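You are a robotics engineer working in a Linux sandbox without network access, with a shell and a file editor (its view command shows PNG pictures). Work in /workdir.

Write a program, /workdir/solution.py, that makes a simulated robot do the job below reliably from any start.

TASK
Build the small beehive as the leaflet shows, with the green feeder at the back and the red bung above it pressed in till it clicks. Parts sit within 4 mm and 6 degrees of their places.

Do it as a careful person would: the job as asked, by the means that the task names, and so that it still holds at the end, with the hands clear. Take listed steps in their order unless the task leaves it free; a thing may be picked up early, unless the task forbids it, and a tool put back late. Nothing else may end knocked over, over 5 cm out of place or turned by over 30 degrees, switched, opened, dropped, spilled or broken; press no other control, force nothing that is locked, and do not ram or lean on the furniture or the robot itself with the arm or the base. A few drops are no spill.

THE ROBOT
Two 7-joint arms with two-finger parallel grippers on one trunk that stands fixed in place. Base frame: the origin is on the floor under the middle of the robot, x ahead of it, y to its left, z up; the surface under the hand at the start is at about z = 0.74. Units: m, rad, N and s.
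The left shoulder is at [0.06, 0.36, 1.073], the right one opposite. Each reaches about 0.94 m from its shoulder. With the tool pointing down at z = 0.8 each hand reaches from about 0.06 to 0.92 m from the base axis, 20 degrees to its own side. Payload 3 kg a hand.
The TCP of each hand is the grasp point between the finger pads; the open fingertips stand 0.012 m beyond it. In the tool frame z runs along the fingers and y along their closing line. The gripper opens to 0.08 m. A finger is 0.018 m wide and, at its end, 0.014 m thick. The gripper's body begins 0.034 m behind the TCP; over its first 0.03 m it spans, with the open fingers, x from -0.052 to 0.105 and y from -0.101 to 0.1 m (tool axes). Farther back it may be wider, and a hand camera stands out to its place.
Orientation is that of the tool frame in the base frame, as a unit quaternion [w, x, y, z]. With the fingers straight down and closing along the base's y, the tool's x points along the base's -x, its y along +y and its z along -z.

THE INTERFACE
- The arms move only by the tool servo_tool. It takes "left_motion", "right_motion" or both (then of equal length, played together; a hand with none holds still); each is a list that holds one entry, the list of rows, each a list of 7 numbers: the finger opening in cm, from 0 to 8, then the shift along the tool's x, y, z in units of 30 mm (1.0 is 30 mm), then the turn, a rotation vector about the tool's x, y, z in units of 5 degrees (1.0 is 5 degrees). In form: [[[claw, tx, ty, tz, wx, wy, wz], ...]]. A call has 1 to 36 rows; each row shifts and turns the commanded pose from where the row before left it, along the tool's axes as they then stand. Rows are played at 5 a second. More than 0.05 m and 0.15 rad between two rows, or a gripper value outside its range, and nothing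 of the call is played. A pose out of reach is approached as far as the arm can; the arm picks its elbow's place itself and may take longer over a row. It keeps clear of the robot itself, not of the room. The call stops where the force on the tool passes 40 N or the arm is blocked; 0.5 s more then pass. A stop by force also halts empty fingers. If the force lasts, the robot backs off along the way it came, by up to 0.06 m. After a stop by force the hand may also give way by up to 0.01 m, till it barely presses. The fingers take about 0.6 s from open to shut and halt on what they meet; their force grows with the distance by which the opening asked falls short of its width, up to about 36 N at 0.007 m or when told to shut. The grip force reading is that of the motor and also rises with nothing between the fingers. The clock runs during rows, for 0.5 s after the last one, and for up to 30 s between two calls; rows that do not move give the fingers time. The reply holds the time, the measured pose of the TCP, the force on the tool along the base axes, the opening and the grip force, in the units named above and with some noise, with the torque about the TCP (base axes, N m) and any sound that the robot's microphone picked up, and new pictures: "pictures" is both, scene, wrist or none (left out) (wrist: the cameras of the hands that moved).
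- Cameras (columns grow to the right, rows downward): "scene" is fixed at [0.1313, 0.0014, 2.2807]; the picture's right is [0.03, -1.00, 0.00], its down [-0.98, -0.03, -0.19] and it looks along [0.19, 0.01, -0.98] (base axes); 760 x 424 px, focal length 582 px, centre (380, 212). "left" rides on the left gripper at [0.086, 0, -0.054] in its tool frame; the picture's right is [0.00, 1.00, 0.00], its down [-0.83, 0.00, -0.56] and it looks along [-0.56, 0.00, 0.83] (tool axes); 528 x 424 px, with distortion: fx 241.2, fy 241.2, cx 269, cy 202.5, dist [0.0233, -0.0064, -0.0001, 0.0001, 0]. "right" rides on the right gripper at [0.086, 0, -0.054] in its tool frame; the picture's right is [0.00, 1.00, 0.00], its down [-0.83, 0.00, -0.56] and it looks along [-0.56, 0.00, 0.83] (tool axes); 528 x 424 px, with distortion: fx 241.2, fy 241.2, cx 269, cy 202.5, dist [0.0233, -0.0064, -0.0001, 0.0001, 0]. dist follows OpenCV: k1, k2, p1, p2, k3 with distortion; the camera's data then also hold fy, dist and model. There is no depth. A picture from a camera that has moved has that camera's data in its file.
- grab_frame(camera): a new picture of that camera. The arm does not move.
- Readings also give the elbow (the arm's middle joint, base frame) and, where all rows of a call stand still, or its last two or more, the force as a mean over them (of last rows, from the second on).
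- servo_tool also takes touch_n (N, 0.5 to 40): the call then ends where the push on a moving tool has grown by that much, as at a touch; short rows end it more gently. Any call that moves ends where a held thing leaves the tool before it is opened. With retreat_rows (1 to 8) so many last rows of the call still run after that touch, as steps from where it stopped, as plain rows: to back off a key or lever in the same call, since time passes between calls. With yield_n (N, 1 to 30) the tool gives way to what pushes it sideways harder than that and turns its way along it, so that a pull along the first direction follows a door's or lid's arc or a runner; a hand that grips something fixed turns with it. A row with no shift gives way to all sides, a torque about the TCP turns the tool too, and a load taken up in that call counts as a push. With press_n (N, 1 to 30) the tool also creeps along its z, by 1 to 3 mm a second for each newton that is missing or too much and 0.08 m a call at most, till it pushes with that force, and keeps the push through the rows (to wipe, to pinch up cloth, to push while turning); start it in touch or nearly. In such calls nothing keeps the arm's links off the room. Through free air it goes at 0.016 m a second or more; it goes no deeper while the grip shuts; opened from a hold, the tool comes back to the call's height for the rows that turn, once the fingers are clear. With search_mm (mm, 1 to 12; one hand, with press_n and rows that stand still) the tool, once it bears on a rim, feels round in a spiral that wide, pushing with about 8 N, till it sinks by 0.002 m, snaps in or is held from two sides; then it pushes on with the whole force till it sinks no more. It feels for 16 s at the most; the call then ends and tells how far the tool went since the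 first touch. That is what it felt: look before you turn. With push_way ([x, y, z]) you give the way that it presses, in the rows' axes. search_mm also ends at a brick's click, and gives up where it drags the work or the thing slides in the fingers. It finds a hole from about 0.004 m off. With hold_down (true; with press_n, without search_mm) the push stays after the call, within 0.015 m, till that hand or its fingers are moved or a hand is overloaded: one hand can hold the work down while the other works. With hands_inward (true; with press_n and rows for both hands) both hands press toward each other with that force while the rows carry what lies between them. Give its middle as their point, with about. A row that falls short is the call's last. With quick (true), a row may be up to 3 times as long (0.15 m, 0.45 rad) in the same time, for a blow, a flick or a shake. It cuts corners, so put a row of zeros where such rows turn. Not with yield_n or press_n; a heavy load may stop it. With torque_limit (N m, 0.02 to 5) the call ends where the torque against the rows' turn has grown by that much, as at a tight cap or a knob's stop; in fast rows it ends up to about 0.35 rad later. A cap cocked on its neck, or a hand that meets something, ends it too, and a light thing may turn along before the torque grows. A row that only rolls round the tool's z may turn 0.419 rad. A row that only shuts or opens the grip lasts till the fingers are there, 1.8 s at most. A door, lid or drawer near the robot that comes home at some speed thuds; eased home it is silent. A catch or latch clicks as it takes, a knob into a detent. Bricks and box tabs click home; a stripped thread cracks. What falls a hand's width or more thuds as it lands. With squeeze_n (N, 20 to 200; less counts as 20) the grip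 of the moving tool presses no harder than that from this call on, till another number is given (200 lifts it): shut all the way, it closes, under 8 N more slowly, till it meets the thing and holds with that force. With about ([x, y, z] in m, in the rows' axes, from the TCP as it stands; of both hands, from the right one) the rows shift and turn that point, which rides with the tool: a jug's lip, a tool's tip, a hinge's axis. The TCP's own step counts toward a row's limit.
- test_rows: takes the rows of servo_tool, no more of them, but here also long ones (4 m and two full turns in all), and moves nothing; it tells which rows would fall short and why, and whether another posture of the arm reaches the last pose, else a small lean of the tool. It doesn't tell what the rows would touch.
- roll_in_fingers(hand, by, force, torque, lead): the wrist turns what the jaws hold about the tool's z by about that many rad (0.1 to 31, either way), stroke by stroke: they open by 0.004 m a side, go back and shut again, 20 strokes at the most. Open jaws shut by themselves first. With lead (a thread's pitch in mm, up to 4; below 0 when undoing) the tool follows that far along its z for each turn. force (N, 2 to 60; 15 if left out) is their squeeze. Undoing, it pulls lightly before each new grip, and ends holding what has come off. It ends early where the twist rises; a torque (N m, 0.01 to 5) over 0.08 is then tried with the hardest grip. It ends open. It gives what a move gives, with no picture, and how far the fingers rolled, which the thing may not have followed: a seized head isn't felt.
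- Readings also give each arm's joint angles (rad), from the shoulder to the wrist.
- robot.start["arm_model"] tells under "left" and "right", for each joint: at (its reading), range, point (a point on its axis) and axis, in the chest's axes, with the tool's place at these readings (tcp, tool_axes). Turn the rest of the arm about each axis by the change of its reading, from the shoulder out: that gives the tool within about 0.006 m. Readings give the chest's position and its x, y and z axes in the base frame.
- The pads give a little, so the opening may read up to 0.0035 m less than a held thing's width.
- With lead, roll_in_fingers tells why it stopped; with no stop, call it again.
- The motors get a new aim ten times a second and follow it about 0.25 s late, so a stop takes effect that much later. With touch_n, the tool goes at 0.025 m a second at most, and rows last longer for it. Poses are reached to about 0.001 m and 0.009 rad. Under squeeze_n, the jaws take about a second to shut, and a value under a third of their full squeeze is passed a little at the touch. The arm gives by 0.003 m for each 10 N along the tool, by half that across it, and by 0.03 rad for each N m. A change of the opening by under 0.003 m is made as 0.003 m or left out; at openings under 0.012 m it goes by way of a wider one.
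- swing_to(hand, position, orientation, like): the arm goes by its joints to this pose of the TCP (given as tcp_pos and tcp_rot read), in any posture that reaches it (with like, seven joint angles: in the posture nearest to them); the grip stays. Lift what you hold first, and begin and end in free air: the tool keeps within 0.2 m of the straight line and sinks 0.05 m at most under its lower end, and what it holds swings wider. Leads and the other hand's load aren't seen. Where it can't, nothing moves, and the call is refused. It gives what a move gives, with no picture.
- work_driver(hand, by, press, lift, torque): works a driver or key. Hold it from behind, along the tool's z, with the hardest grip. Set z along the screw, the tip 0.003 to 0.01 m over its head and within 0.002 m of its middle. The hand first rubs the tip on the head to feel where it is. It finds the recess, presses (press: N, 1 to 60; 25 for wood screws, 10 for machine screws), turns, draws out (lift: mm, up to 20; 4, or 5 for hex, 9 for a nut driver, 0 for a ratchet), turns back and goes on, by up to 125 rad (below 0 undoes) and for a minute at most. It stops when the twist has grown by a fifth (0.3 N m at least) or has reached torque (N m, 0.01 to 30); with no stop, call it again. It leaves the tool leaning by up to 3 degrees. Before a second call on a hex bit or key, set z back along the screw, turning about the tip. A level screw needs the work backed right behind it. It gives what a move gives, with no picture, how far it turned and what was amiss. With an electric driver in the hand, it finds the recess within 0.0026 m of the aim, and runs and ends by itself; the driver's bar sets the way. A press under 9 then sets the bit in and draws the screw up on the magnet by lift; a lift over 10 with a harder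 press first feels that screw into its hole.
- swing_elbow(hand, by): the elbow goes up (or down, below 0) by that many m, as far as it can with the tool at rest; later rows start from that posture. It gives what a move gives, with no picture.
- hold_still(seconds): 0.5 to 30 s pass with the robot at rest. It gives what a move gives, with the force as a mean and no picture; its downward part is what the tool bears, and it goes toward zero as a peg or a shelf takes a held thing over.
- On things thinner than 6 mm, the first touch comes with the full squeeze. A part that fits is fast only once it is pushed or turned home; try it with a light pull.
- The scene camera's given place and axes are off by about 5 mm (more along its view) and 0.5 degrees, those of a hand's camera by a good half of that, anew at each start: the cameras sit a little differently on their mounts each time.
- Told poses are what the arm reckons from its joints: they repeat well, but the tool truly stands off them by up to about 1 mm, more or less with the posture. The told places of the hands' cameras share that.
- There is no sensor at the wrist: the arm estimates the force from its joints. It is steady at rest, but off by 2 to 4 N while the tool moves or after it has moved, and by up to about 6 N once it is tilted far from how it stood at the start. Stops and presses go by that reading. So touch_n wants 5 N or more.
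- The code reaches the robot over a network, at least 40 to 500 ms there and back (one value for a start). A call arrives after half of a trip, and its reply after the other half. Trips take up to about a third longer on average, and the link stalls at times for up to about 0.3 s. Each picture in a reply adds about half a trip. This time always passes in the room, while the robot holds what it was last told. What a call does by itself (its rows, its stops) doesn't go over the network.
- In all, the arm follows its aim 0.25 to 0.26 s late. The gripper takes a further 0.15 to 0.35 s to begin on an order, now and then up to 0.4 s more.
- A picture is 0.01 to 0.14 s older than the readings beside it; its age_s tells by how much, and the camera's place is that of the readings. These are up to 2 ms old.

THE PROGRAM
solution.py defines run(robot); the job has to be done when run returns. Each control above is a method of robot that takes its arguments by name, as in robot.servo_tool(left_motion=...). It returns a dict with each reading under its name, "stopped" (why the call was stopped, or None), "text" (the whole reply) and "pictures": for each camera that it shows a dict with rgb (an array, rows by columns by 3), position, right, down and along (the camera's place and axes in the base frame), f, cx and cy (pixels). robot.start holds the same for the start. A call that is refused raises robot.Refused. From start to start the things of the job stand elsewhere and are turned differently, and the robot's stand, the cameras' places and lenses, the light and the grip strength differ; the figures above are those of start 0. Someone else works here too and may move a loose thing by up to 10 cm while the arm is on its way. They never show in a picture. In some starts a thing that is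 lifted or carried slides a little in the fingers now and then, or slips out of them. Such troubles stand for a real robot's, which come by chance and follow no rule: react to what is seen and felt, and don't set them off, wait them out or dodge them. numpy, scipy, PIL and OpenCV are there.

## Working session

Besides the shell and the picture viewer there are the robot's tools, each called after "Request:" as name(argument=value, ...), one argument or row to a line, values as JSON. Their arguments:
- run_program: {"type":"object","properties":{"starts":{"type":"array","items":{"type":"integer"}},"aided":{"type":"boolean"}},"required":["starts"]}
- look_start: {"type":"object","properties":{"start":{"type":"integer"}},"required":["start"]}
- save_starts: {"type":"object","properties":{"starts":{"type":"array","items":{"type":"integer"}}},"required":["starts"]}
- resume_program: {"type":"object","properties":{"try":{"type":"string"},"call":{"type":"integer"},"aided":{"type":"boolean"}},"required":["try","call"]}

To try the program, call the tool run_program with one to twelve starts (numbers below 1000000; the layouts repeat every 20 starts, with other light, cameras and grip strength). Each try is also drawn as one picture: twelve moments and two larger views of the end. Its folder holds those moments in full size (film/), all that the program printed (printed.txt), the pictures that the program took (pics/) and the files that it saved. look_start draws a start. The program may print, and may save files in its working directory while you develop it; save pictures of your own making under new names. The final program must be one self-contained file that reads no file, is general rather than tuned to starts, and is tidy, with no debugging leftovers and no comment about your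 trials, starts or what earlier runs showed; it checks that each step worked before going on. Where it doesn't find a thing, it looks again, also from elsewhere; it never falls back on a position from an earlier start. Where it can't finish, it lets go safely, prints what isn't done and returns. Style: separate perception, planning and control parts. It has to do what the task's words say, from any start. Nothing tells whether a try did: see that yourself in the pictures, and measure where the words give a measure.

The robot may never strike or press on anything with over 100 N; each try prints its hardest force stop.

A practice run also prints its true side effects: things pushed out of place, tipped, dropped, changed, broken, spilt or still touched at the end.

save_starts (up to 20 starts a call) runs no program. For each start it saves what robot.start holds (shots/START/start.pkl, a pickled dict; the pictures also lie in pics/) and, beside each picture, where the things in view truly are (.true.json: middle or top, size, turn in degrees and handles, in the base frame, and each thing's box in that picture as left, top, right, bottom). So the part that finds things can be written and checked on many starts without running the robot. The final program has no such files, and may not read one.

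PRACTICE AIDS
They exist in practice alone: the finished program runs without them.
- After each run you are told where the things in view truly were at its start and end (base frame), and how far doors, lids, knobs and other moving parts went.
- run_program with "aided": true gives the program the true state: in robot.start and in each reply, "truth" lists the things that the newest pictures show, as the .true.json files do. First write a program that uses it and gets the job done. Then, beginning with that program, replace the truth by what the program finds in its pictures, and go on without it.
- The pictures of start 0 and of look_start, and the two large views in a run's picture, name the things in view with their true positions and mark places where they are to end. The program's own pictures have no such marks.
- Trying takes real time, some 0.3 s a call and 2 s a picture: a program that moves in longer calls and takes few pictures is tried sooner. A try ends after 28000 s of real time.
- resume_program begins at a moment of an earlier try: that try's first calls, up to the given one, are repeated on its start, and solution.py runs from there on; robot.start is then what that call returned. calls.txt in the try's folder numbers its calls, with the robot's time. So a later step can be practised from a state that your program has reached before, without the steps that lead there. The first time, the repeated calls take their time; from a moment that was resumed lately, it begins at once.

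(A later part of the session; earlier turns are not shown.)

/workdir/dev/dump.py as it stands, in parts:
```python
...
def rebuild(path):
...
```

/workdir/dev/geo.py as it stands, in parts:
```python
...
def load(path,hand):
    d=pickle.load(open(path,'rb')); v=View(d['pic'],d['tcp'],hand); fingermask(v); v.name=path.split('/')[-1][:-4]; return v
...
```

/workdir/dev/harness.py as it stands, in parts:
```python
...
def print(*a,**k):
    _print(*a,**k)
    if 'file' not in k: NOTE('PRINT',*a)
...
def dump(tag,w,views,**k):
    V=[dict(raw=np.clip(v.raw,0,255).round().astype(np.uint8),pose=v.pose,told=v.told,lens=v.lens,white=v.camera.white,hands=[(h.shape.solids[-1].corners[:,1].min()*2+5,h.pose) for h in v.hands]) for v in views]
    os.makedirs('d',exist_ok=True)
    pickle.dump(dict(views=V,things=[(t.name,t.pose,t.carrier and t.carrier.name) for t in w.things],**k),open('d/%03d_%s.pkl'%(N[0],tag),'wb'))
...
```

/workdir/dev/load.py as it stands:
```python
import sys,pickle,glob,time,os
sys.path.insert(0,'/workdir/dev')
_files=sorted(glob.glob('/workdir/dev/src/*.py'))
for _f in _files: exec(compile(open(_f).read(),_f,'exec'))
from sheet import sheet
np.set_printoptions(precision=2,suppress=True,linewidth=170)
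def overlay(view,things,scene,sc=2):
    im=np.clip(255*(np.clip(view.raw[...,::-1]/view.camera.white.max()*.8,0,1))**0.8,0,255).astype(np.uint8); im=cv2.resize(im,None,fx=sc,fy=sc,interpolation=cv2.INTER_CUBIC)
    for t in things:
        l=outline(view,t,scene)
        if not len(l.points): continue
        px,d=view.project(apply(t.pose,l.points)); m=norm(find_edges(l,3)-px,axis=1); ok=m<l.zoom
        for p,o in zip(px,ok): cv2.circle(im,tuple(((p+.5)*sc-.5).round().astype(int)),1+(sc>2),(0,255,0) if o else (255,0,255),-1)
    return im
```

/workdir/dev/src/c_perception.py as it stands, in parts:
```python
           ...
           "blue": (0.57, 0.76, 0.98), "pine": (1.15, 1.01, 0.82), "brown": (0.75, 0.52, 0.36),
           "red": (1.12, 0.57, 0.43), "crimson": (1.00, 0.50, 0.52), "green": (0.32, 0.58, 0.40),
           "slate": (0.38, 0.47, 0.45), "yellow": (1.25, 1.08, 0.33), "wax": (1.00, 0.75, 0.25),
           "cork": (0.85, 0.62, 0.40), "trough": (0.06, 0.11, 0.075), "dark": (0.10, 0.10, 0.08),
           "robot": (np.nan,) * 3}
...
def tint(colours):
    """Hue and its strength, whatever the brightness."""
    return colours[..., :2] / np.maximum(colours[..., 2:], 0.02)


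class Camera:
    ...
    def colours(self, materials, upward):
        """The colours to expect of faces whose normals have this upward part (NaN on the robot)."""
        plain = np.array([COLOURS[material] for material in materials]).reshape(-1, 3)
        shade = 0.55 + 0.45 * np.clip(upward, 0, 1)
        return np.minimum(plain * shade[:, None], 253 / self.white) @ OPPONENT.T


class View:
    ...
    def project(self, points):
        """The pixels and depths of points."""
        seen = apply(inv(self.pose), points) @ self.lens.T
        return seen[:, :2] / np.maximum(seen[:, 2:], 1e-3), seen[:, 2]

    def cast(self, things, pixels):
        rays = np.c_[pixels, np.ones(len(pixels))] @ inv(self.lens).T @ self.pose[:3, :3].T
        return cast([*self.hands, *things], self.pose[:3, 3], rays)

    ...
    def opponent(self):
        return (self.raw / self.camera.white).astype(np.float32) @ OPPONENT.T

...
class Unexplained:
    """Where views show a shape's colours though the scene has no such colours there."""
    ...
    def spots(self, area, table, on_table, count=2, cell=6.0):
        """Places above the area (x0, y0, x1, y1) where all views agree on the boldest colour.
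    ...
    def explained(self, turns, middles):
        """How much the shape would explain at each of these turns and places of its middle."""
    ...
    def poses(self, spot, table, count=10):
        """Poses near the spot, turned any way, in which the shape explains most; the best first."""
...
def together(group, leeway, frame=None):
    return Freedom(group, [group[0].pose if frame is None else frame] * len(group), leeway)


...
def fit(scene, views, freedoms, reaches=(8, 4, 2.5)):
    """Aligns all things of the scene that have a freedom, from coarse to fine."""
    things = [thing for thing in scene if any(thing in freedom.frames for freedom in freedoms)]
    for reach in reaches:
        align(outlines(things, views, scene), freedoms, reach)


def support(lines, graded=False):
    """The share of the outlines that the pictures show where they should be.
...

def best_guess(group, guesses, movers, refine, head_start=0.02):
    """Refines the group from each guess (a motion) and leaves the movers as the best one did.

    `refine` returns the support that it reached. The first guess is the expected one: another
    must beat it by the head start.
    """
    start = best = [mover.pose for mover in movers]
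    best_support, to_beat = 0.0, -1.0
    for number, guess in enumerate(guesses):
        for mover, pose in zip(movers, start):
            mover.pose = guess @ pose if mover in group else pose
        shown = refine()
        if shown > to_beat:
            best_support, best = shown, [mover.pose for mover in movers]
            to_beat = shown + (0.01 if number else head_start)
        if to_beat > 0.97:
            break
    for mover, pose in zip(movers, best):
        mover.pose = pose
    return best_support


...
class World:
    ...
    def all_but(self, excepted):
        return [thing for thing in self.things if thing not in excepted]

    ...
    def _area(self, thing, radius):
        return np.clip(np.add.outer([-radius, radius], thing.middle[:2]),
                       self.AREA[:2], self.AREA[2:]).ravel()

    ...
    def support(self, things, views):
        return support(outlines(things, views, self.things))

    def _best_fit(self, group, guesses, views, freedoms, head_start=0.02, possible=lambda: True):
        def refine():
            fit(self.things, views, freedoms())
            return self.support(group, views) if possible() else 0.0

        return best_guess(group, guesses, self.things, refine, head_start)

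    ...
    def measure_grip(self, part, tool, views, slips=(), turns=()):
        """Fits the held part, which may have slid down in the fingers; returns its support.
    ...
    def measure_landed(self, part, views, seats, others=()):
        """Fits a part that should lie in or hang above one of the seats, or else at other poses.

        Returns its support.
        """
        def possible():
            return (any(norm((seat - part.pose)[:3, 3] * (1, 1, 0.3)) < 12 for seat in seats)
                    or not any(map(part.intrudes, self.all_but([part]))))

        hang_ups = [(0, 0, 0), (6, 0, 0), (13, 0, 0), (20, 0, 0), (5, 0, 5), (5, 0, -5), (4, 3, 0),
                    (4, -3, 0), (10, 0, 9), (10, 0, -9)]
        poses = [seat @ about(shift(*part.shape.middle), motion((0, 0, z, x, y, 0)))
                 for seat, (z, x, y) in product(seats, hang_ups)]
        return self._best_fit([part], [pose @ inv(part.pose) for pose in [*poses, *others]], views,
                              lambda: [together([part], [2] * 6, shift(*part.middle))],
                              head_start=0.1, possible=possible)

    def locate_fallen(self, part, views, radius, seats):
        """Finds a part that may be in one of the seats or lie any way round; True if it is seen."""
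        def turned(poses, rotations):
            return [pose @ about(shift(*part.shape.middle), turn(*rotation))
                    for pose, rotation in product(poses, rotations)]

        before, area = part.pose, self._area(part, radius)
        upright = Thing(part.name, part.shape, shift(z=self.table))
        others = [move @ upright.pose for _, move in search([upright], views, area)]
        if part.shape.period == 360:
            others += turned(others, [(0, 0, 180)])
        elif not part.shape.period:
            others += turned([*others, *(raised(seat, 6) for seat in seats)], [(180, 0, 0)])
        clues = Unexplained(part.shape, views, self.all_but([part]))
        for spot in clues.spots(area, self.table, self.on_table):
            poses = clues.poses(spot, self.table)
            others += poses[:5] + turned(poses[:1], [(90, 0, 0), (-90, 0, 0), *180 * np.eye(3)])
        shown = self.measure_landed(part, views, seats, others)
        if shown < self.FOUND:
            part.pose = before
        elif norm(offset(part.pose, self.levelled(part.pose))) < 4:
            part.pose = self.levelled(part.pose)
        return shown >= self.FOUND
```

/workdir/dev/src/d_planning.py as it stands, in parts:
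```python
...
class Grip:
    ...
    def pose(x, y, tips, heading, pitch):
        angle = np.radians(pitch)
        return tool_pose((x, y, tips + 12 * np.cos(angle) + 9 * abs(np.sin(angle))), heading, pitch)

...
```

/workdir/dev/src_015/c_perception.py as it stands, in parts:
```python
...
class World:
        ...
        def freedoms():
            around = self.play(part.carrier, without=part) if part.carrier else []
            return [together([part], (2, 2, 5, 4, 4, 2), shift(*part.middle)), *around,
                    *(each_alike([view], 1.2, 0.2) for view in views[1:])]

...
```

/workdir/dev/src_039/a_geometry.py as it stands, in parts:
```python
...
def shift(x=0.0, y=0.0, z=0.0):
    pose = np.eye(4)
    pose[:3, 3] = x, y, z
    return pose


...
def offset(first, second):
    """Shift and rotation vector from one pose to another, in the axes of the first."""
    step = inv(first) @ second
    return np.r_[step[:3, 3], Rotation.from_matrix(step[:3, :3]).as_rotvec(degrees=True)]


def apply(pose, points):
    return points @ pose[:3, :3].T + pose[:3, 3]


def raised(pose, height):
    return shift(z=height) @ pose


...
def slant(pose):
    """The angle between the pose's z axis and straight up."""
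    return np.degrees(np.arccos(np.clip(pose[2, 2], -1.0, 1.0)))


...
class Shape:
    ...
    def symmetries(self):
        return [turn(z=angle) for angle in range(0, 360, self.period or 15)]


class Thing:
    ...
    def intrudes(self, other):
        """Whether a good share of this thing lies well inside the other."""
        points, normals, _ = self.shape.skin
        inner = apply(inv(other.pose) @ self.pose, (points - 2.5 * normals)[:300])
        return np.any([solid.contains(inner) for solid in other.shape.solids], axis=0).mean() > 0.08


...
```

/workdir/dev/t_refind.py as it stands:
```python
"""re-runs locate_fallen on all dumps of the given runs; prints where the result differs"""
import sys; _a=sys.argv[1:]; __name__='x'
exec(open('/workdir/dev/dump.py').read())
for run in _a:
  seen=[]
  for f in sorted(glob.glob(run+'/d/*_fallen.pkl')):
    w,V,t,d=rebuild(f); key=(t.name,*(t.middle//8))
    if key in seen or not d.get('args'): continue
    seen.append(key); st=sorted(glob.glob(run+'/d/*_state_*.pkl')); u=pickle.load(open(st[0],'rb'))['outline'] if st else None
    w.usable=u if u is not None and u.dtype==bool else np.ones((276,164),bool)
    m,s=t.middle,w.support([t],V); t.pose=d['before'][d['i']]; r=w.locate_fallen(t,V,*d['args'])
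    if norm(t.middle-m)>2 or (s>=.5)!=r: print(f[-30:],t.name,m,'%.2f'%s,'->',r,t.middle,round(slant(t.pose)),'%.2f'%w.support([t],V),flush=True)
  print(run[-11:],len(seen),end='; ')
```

```bash
cd /workdir/dev; rm -rf src_044; cp -r src src_044; cat > t_bungsup.py <<'E'
import sys; _a=sys.argv[1:]; __name__='x'
exec(open('/workdir/dev/dump.py').read())
res={}
for run in _a:
  for f in sorted(glob.glob(run+'/d/*_landed.pkl')+glob.glob(run+'/d/*_loc.pkl')+glob.glob(run+'/d/*_held.pkl')):
    d=pickle.load(open(f,'rb'))
    if d['things'][d['i']][0]!='bung': continue
    r=[]
    for cr,ck in (((1.00, 0.50, 0.52),(0.85, 0.62, 0.40)),((0.90,0.41,0.41),(1.12,0.95,0.74)),((0.90,0.41,0.41),(1.0,0.8,0.6))):
        COLOURS['crimson'],COLOURS['cork']=cr,ck
        w,V,t,d=rebuild(f); p0=t.pose
        if 'held' in f:
            t.pose=d['before'][d['i']]; s=w.measure_grip(t,d['tool'],V)
        else:
            fit(w.things,V,[together([t],[2]*6,shift(*t.middle))],(2.5,)); s=w.support([t],V)
        r+=[s,norm((t.pose-p0)[:3,3])]
    res.setdefault((f.split('_')[-1],'up' if slant(p0)<20 else 'down' if slant(p0)>160 else 'side'),[]).append(r)
for k,v in sorted(res.items()):
    v=np.array(v); v=v[v[:,0]>.5]; print(k,len(v),*[f"| sup {np.percentile(v[:,i],[5,50]).round(2)} move {np.percentile(v[:,i+1],[50,95]).round(1)}" for i in (0,2,4)])
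E
time python t_bungsup.py ../runs/034* ../runs/035* ../runs/039* ../runs/04[234]* 2>&1 | cut -c1-230 | tail -60
```

```text
('held.pkl', 'down') 2 | sup [0.76 0.76] move [0. 0.] | sup [0.64 0.68] move [0.1 0.1] | sup [0.64 0.68] move [0.1 0.1]
('held.pkl', 'side') 2 | sup [0.61 0.62] move [0.1 0.1] | sup [0.58 0.6 ] move [0.1 0.1] | sup [0.59 0.61] move [0.1 0.1]
('held.pkl', 'up') 73 | sup [0.62 0.81] move [0. 0.] | sup [0.61 0.81] move [0. 0.] | sup [0.61 0.81] move [0. 0.]
('landed.pkl', 'down') 2 | sup [0.79 0.84] move [0.2 0.2] | sup [0.84 0.87] move [0.1 0.1] | sup [0.82 0.86] move [0.1 0.2]
('landed.pkl', 'side') 10 | sup [0.57 0.81] move [0.3 1.2] | sup [0.42 0.79] move [0.3 1.2] | sup [0.42 0.81] move [0.3 1.2]
('landed.pkl', 'up') 65 | sup [0.77 0.91] move [0.2 0.5] | sup [0.78 0.91] move [0.1 0.5] | sup [0.78 0.91] move [0.1 0.5]
('loc.pkl', 'down') 2 | sup [0.84 0.85] move [0.2 0.2] | sup [0.84 0.86] move [0.2 0.3] | sup [0.86 0.87] move [0.2 0.3]
Traceback (most recent call last):
  File "/workdir/dev/t_bungsup.py", line 19, in <module>
    v=np.array(v); v=v[v[:,0]>.5]; print(k,len(v),*[f"| sup {np.percentile(v[:,i],[5,50]).round(2)} move {np.percentile(v[:,i+1],[50,95]).round(1)}" for i in (0,2,4)])
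                                                             ~~~~~~~~~~~~~^^^^^^^^^^^^^^^
IndexError: index -1 is out of bounds for axis 0 with size 0
real	0m55.079s
user	0m51.895s
sys	0m1.750s
```

```bash
cd /workdir/dev; python - <<'E'
p='src/c_perception.py'; s=open(p).read()
s=s.replace('"crimson": (1.00, 0.50, 0.52), "green"','"crimson": (0.95, 0.44, 0.45), "green"').replace('"cork": (0.85, 0.62, 0.40)','"cork": (1.10, 0.92, 0.72)')
s=s.replace('''def best_guess(group,''','''def colour_match(thing, views, scene):
    """The share of the thing's surface in sight that the pictures show in its proper colour."""
    points, normals, materials = (each[:500] for each in thing.shape.skin)
    points, normals = apply(thing.pose, points), normals @ thing.pose[:3, :3].T
    matching, in_sight = 0.0, 1e-9
    for view in views:
        pixels, depth = view.project(points)
        area = np.sum(normals * (view.pose[:3, 3] - points), axis=1) / depth ** 3
        keep = (area > 0) & (depth > 20) & np.all((pixels > 0) & (pixels < view.size), axis=1)
        keep[keep] = view.cast(scene, pixels[keep])[0] > depth[keep] - 0.7
        columns, rows = pixels[keep].astype(int).T
        wanted = tint(view.camera.colours(materials[keep], normals[keep, 2]))
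        misfit = norm(tint(view.opponent[rows, columns]) - wanted, axis=1)
        matching += area[keep] @ (misfit < 0.2 + 0.4 * norm(wanted, axis=1))
        in_sight += area[keep].sum()
    return matching / in_sight


def best_guess(group,''')
s=s.replace('''head_start=0.02, possible=lambda: True):
        def refine():
            fit(self.things, views, freedoms())
            return self.support(group, views) if possible() else 0.0
''','''head_start=0.02, credit=lambda: 1.0):
        def refine():
            fit(self.things, views, freedoms())
            return self.support(group, views) * credit()
''')
s=s.replace('''        def possible():
            return (any(norm((seat - part.pose)[:3, 3] * (1, 1, 0.3)) < 12 for seat in seats)
                    or not any(map(part.intrudes, self.all_but([part]))))

        hang_ups = [(0, 0, 0), (6, 0, 0), (13, 0, 0), (20, 0, 0), (5, 0, 5), (5, 0, -5), (4, 3, 0),
                    (4, -3, 0), (10, 0, 9), (10, 0, -9)]
''','''        def credit():
            seated = any(norm((seat - part.pose)[:3, 3] * (1, 1, 0.3)) < 12 for seat in seats)
            if not seated and any(map(part.intrudes, self.all_but([part]))):
                return 0.0
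            return min(1.0, colour_match(part, views, self.things) / 0.75)

        # Height and tilts; a round part may also stand on its head.
        hang_ups = [(0, 0, 0), (6, 0, 0), (13, 0, 0), (20, 0, 0), (5, 0, 5), (5, 0, -5), (4, 3, 0),
                    (4, -3, 0), (10, 0, 9), (10, 0, -9)] + [(6, 180, 0)] * (not part.shape.period)
''')
s=s.replace("head_start=0.1, possible=possible)","head_start=0.1, credit=credit)")
s=s.replace('''            others += turned([*others, *(raised(seat, 6) for seat in seats)], [(180, 0, 0)])
''','''            others += turned(others, [(180, 0, 0)])
''')
open(p,'w').write(s)
E
cat > t_colour.py <<'E'
import sys; _a=sys.argv[1:]; __name__='x'
exec(open('/workdir/dev/dump.py').read())
out=[]
for run in _a:
  for f in sorted(glob.glob(run+'/d/*_landed.pkl')):
    w,V,t,d=rebuild(f); s=w.support([t],V)
    if s>=.4: out.append((t.name,f[-38:],s,colour_match(t,V,w.things),slant(t.pose),*t.middle))
for n in sorted({o[0] for o in out}):
    a=[o for o in out if o[0]==n]; v=np.array([o[2:4] for o in a]); print(n,len(a),np.percentile(v,[0,5,50],axis=0).T.round(2).tolist())
    for o in sorted(a,key=lambda o:o[3])[:40]:
        if o[3]<.72: print('    ',o[1],np.round(o[2:],2))
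E
python t_colour.py ../runs/03[0-9]* ../runs/04* 2>&1 | tail -90
```

```text
body 28 [[0.73, 0.77, 0.81], [0.72, 0.73, 0.78]]
     ../runs/039_start236/d/090_landed.pkl [  0.84   0.72   0.1  668.3   27.96 840.92]
bung 95 [[0.41, 0.66, 0.9], [0.04, 0.44, 0.94]]
     ../runs/035_start207/d/581_landed.pkl [   0.46    0.04   60.69  768.22 -268.44  939.73]
     ../runs/035_start207/d/455_landed.pkl [   0.41    0.1    67.41  673.33 -345.28  919.58]
     ../runs/035_start214/d/549_landed.pkl [  0.83   0.36   0.43 552.7  -85.82 746.23]
     ../runs/035_start213/d/376_landed.pkl [  0.67   0.4    0.38 694.98 116.   749.01]
     ../runs/035_start214/d/593_landed.pkl [  0.75   0.44   2.09 625.55 154.04 900.18]
     ../runs/035_start214/d/600_landed.pkl [  0.87   0.44   2.02 625.61 154.42 900.75]
     ../runs/044_start307/d/028_landed.pkl [  0.92   0.45   4.79 627.06 -27.62 900.33]
     ../runs/035_start214/d/574_landed.pkl [  0.75   0.46   2.7  624.78 154.46 902.2 ]
     ../runs/035_start214/d/618_landed.pkl [  0.77   0.49   1.92 625.95 153.23 899.63]
     ../runs/044_start307/d/054_landed.pkl [  0.81   0.49   2.42 627.63 -27.43 900.7 ]
     ../runs/044_start307/d/073_landed.pkl [  0.78   0.51   1.46 629.02 -27.76 900.25]
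     ../runs/044_start307/d/047_landed.pkl [  0.77   0.53   1.69 627.49 -27.96 900.62]
     ../runs/044_start307/d/020_landed.pkl [  0.77   0.66  86.11 579.18 -38.33 934.02]
comb frame 180 [[0.53, 0.59, 0.8], [0.0, 0.82, 0.94]]
     ../runs/031_start16/d/362_landed.pkl [  0.76   0.     0.13 680.82  17.76 782.17]
     ../runs/031_start16/d/398_landed.pkl [  0.78   0.12   1.7  679.92  17.34 774.05]
     ../runs/031_start16/d/386_landed.pkl [  0.86   0.28   2.62 679.89  17.36 775.12]
     ../runs/031_start16/d/374_landed.pkl [  0.76   0.29   1.05 679.85  17.66 775.57]
     ../runs/031_start16/d/392_landed.pkl [  0.86   0.44   2.11 679.76  17.35 774.78]
     ../runs/031_start16/d/368_landed.pkl [  0.76   0.6    1.04 679.75  17.66 777.35]
crown board 26 [[0.85, 0.86, 0.91], [0.96, 0.97, 0.98]]
entrance block 43 [[0.53, 0.64, 0.78], [0.9, 0.94, 0.99]]
feeder 76 [[0.62, 0.65, 0.72], [0.64, 0.72, 0.86]]
     ../runs/034_start201/d/113_landed.pkl [  0.94   0.64   0.51 617.8  128.79 844.09]
     ../runs/034_start205/d/115_landed.pkl [  0.92   0.67   0.79 685.89 159.64 843.53]
     ../runs/042_start312/d/117_landed.pkl [  0.91   0.69   0.14 610.42 110.37 844.62]
     ../runs/035_start216/d/137_landed.pkl [  0.91   0.7    0.68 735.62  28.22 845.46]
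     ../runs/039_start221/d/115_landed.pkl [  0.91   0.72   0.09 618.12 128.68 843.95]
queen cage 30 [[0.66, 0.68, 0.79], [0.89, 0.91, 0.99]]
roof 21 [[0.76, 0.82, 0.9], [1.0, 1.0, 1.0]]
```

```bash
cd /workdir/dev; (timeout 570 python t_refind.py ../runs/044_start307 ../runs/043_start307 ../runs/035_start21[0-7] > /tmp/a.txt 2>&1 &) ; timeout 570 python t_refind.py ../runs/035_start20* ../runs/034* > /tmp/b.txt 2>&1; sleep 5; cat /tmp/a.txt; echo; cat /tmp/b.txt
```

```text
/044_start307/d/009_fallen.pkl bung [ 394.87 -226.77  927.69] 0.29 -> False [ 445.86 -447.15  749.43] 0 0.00
/044_start307/d/020_fallen.pkl bung [579.18 -38.33 934.02] 0.77 -> True [613.81 -31.02 911.26] 66 0.56
/044_start307/d/028_fallen.pkl bung [627.06 -27.62 900.33] 0.92 -> True [627.01 -27.92 904.02] 179 0.93
44_start307 4; 43_start307 1; 35_start212 5; /035_start213/d/350_fallen.pkl bung [694.95 115.83 751.99] 0.66 -> True [695.1  115.57 754.79] 79 0.54

35_start207 2; 35_start209 4; 34_start200 2; 34_start201 0; 34_start202 0; 34_start203 1; /034_start204/d/276_fallen.pkl comb frame [444.66 135.12 798.53] 0.54 -> False [383.98 132.68 961.76] 2 0.05
34_start204 3; 34_start205 0; 34_start206 0; 34_start208 0; /034_start210/d/274_fallen.pkl bung [ 365.94 -187.98  750.02] 0.86 -> True [ 366.64 -187.7   748.06] 5 0.91
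34_start210 1; 34_start211 0; 
```

```bash
cd /workdir/dev; sleep 60; cat /tmp/a.txt; echo; pgrep -f t_refind; python dump.py 3 ../runs/034_start204/d/276_fallen.pkl ../runs/035_start213/d/350_fallen.pkl; grep -n "fallen\|Trouble" ../runs/034_start204/log.txt
```

```text
/044_start307/d/009_fallen.pkl bung [ 394.87 -226.77  927.69] 0.29 -> False [ 445.86 -447.15  749.43] 0 0.00
/044_start307/d/020_fallen.pkl bung [579.18 -38.33 934.02] 0.77 -> True [613.81 -31.02 911.26] 66 0.56
/044_start307/d/028_fallen.pkl bung [627.06 -27.62 900.33] 0.92 -> True [627.01 -27.92 904.02] 179 0.93
44_start307 4; 43_start307 1; 35_start212 5; /035_start213/d/350_fallen.pkl bung [694.95 115.83 751.99] 0.66 -> True [695.1  115.57 754.79] 79 0.54
35_start213 5; /035_start214/d/600_fallen.pkl bung [625.61 154.42 900.75] 0.87 -> True [625.6  154.53 904.88] 179 0.89

10203
10206
56:189  418 PRINT Trouble: the comb frame slipped out of the fingers.
60:201  442 fallen comb frame False [384.  132.7 961.8] 2 5.6s
62:233  520 fallen comb frame False [384.  132.7 961.8] 2 19.4s
63:233  520 PRINT Trouble: the comb frame is nowhere to be seen.
67:244  568 fallen comb frame False [384.  132.7 961.8] 2 6.0s
69:276  648 fallen comb frame True [444.7 135.1 798.5] 81 19.7s
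72:278  678 PRINT Trouble: the comb frame is not where it was.
76:285  701 fallen comb frame True [444.3 135.8 798.5] 81 6.4s
79:288  719 PRINT Trouble: the comb frame is not where it was.
83:295  741 fallen comb frame True [444.3 134.9 798.6] 81 6.5s
110:381  956 PRINT Trouble: the crown board slipped out of the fingers.
116:389  978 fallen crown board True [ 325.1 -164.7  750.6] 0 6.6s
```

View /workdir/v/a.png

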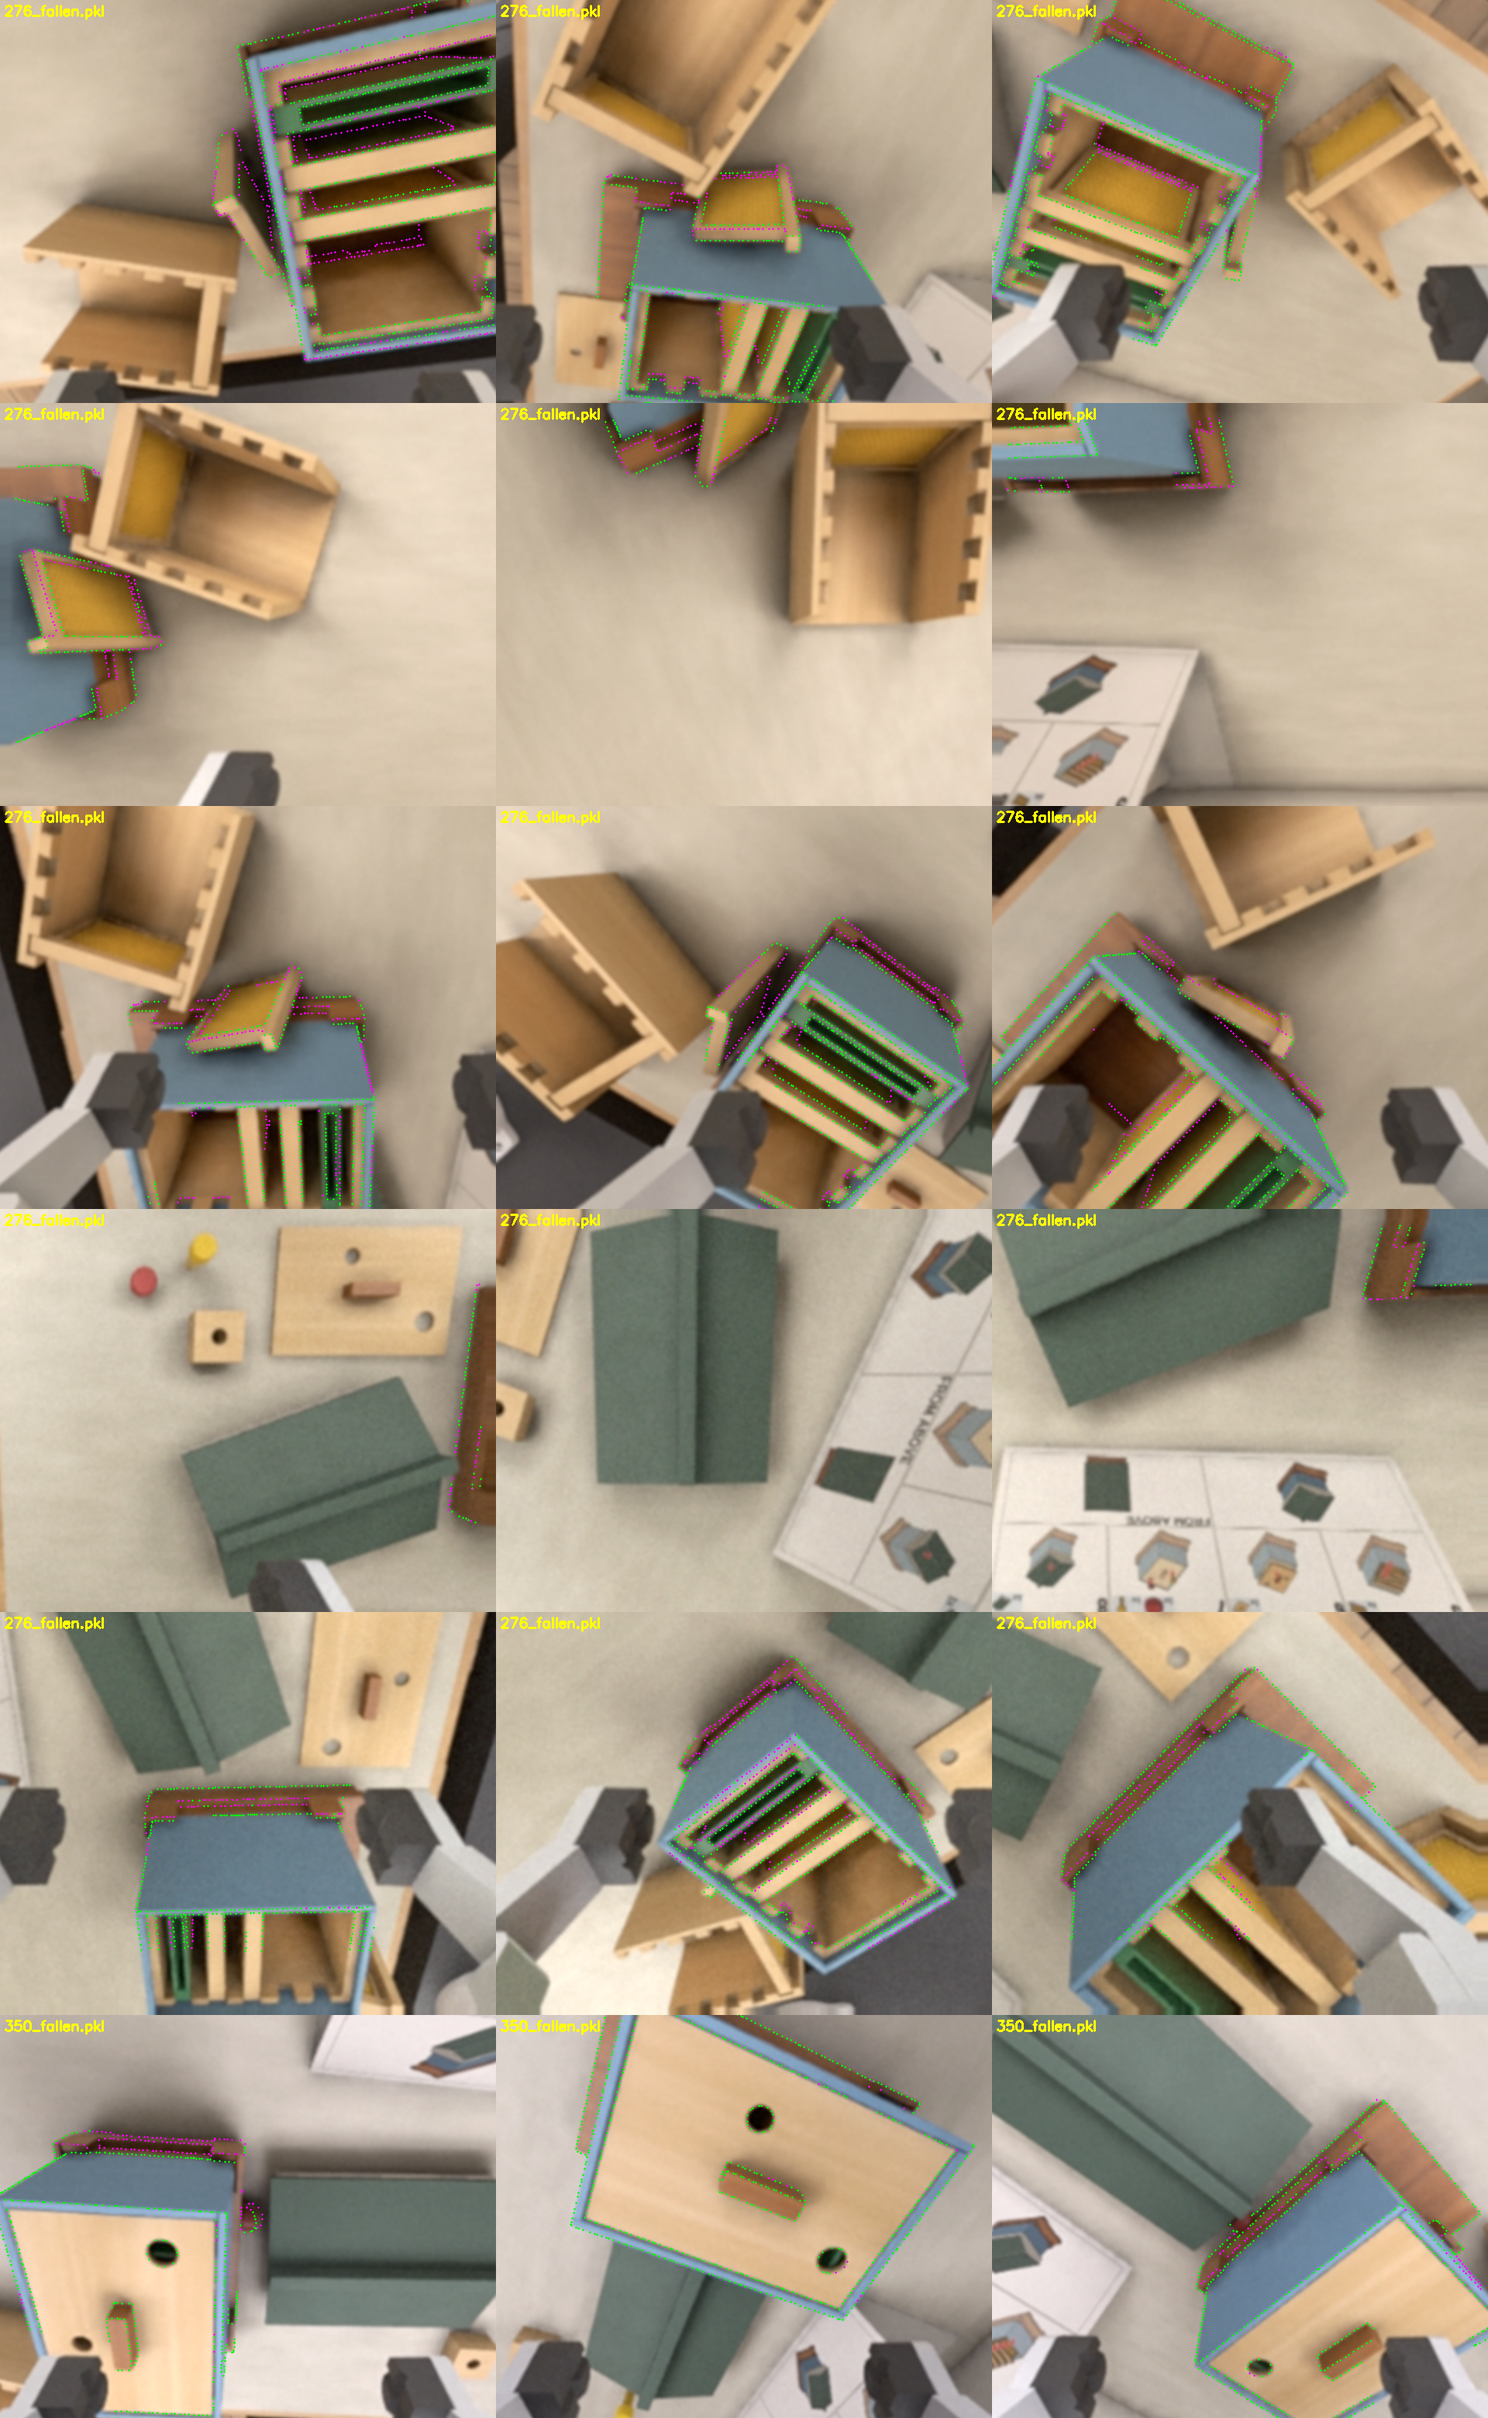

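```bash
cd /workdir/dev; cat > /tmp/t1.py <<'E'
import sys; __name__='x'
exec(open('/workdir/dev/dump.py').read())
for n in ('201','233','244','276','285','295'):
    w,V,t,d=rebuild(f'../runs/034_start204/d/{n}_fallen.pkl'); _,_,t2,_=rebuild('../runs/034_start204/d/285_fallen.pkl'); t.pose=t2.pose
    fit(w.things,V,[together([t],[2]*6,shift(*t.middle))])
    print(n,len(V),w.support([t],V),colour_match(t,V,w.things),[o.name for o in w.all_but([t]) if t.intrudes(o)])
    w.usable=np.ones((276,164),bool); t.pose=d['before'][d['i']]; r=w.locate_fallen(t,V,*d['args']); print('   ',r,t.middle,w.support([t],V))
E
python /tmp/t1.py; cat /tmp/a.txt | tail -4
```

```text
201 3 0.5493649431595832 0.8986910614644791 []
    False [383.98 132.68 961.76] 0.03439678075384042
233 15 0.5336748608513228 0.8748057184966438 []
    True [444.43 136.24 798.64] 0.5381255979667475
244 3 0.588140246590699 0.8826556188596962 []
    False [383.98 132.68 961.76] 0.041080100978094884
276 15 0.5366235315780062 0.8744194251275714 []
    False [383.98 132.68 961.76] 0.04728572358432479
285 3 0.6054095235553176 0.8713917753811532 []
    True [444.44 135.36 798.48] 0.594682020863253
295 3 0.57208772634449 0.8588678203029024 []
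    True [444.49 134.49 798.61] 0.57208772634449
44_start307 4; 43_start307 1; 35_start212 5; /035_start213/d/350_fallen.pkl bung [694.95 115.83 751.99] 0.66 -> True [695.1  115.57 754.79] 79 0.54
35_start213 5; /035_start214/d/600_fallen.pkl bung [625.61 154.42 900.75] 0.87 -> True [625.6  154.53 904.88] 179 0.89
35_start214 7; 35_start215 4; /035_start216/d/185_fallen.pkl comb frame [544.35 267.78 787.25] 0.53 -> False [632.13 101.46 961.03] 0 0.06
35_start216 7; /035_start217/d/226_fallen.pkl comb frame [616.21 138.49 901.6 ] 0.61 -> False [615.16 115.63 943.18] 6 0.08
```

```bash
cd /workdir/dev; cat > /tmp/t2.py <<'E'
import sys; __name__='x'
exec(open('/workdir/dev/dump.py').read())
for f,g in [(f'034_start204/d/{n}','034_start204/d/285') for n in ('201','244','276')]+[('035_start216/d/185',)*2,('035_start217/d/226',)*2]:
    w,V,t,d=rebuild(f'../runs/{f}_fallen.pkl'); _,_,t2,_=rebuild(f'../runs/{g}_fallen.pkl'); t.pose=t2.pose
    fit(w.things,V,[together([t],[2]*6,shift(*t.middle))]); true=t.pose; m=t.middle
    print(f,len(V),'%.2f %.2f'%(w.support([t],V),colour_match(t,V,w.things)),m)
    w.usable=np.ones((276,164),bool); t.pose=d['before'][d['i']]
    c=Unexplained(t.shape,V,w.all_but([t])); print('  true expl',c.explained(true[None,:3,:3],m[None]))
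    for spot in c.spots(w._area(t,d['args'][0]),w.table,w.on_table):
        P=c.poses(spot,w.table); print('  spot',spot-m)
        for p in P[:5]:
            o=min((offset(true@s,p) for s in t.shape.symmetries()),key=lambda o:norm(o[3:])); print('     ',c.explained(p[None,:3,:3],apply(p,t.shape.middle)[None]),apply(p,t.shape.middle)-m,o[3:])
E
python /tmp/t2.py; cat /tmp/a.txt | tail -3
```

```text
034_start204/d/201 3 0.55 0.90 [444.78 135.6  798.53]
  true expl [161.79]
  spot [-130.78  121.08  -16.53]
      [116.16] [-122.42  127.53  -23.48] [ 11.8  -57.11 -71.9 ]
      [115.88] [-120.42  126.54  -20.44] [  7.75 -53.91 -74.56]
      [115.] [-122.76  128.43  -20.49] [ 18.71 -55.5  -71.16]
      [114.52] [-123.18  125.67  -23.51] [ 13.39 -61.18 -73.82]
      [107.14] [-131.89  130.24  -18.17] [71.71 86.43 15.69]
  spot [ 19.22 -16.92 -52.53]
      [176.98] [-4.67 -0.88 -8.61] [-15.04  97.67  36.5 ]
      [176.69] [-4.6  -0.91 -9.32] [-15.41  97.45  36.65]
      [172.68] [ -8.26 -11.51 -16.75] [ 28.62 -80.17  47.26]
      [172.] [ -7.13 -11.19 -16.84] [ 28.71 -80.54  50.15]
      [170.47] [ -8.91 -10.18 -14.53] [ 28.57 -81.87  46.14]
034_start204/d/244 3 0.59 0.88 [444.9  134.91 798.94]
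  true expl [158.65]
  spot [-130.9   121.77  -16.94]
      [110.18] [-124.73  122.66  -21.05] [ 13.81 -56.31 -70.69]
      [108.35] [-123.9   125.79  -21.6 ] [ 13.65 -62.29 -75.33]
      [107.54] [-124.93  127.67  -22.04] [ 12.45 -65.7  -66.43]
      [105.43] [-119.37  130.5   -16.32] [ 15.19 -50.9  -77.57]
      [101.72] [-132.39  128.78  -19.25] [71.07 87.9  15.26]
  spot [ 13.1  -16.23 -52.94]
      [179.05] [ -2.9   -2.38 -10.41] [-14.27  99.9   33.85]
      [178.91] [-4.44 -2.12 -6.89] [-14.34 101.93  33.83]
      [178.67] [ -4.39  -0.94 -11.57] [-16.34  98.13  32.6 ]
      [170.28] [-10.23 -11.2  -13.57] [ 32.52 -79.29  46.31]
      [170.28] [ -7.71 -11.09 -17.01] [ 29.24 -81.47  47.74]
034_start204/d/276 15 0.54 0.87 [444.7  134.55 798.53]
  true expl [450.68]
  spot [-124.7   127.45   -4.53]
      [407.57] [-125.44  129.54  -18.61] [ 14.73 -63.59 -65.29]
      [407.44] [-125.99  128.56  -18.07] [ 20.47 -65.66 -68.14]
      [406.6] [-125.44  127.8   -21.15] [ 17.91 -64.97 -69.17]
      [405.22] [-123.43  130.25  -14.66] [ 11.27 -56.02 -70.62]
      [403.98] [-124.26  130.5   -14.92] [ 19.42 -55.79 -65.91]
  spot [1.3  7.45 1.47]
      [542.96] [-5.73 -1.02 -6.71] [-13.76 102.14  36.64]
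      [541.72] [-4.81 -2.68 -9.31] [-15.91 100.38  36.15]
      [523.69] [ 2.9   1.99 -9.07] [-1.01 92.   56.99]
      [517.29] [ 3.46  2.78 -8.46] [-0.53 92.84 56.21]
      [507.98] [-10.11  -6.01 -10.5 ] [ 19.5  -91.07  29.01]
035_start216/d/185 3 0.55 0.86 [543.71 267.97 787.23]
  true expl [144.31]
  spot [  8.42  -0.51 156.77]
      [77.94] [ -9.34 103.71 135.5 ] [-15.65 129.98 -49.5 ]
      [75.09] [-22.23  92.56 146.95] [ 14.75 -30.81   2.88]
      [70.46] [ -9.74  60.3  155.18] [  9.98 -46.45  14.52]
      [66.54] [ -0.91  96.64 161.05] [-13.46  45.7  -60.79]
      [59.28] [  5.35  55.32 155.69] [-2.52 45.16 31.16]
  spot [ -9.58  11.49 -29.23]
      [157.42] [-0.22  0.74  0.26] [-0.2  -4.44  0.82]
      [155.56] [0.84 0.47 1.25] [-0.98 -4.82 -1.05]
      [148.38] [-0.69  0.13 -0.93] [-0.76 -0.38  5.07]
      [148.36] [-1.34  0.74 -0.12] [-0.17 -1.42  3.27]
      [147.29] [-2.12 -0.85  1.56] [ -0.68 177.86  -2.72]
035_start217/d/226 3 0.60 0.94 [616.32 138.38 901.95]
  true expl [66.71]
  spot [-9.16 -0.75 42.05]
      [97.] [ -8.03 -15.42 -34.98] [-79.15   8.98  36.12]
      [96.05] [ -0.67  -6.77 -60.67] [-90.91  10.19  32.15]
      [92.17] [ -4.41  -3.34 -10.35] [-6.48 12.46  4.39]
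      [87.29] [  8.34 -21.99 -67.01] [-51.33   9.41  25.2 ]
      [80.66] [ -4.19   4.41 -19.98] [-22.27 155.01  13.77]
  spot [ -3.16  11.25 -35.95]
      [99.97] [-11.22  -0.69 -30.12] [-84.71  14.04  24.54]
      [96.12] [ -7.49 -14.87 -40.86] [-74.79  13.12  38.53]
      [92.32] [  6.44 -13.24 -79.33] [-74.26   4.62  31.7 ]
      [92.13] [ -5.     6.87 -10.53] [-8.28 19.13  8.81]
      [91.15] [  5.41 -22.7  -71.  ] [-64.11   7.88  26.07]
35_start214 7; 35_start215 4; /035_start216/d/185_fallen.pkl comb frame [544.35 267.78 787.25] 0.53 -> False [632.13 101.46 961.03] 0 0.06
35_start216 7; /035_start217/d/226_fallen.pkl comb frame [616.21 138.49 901.6 ] 0.61 -> False [615.16 115.63 943.18] 6 0.08
35_start217 8; 
```

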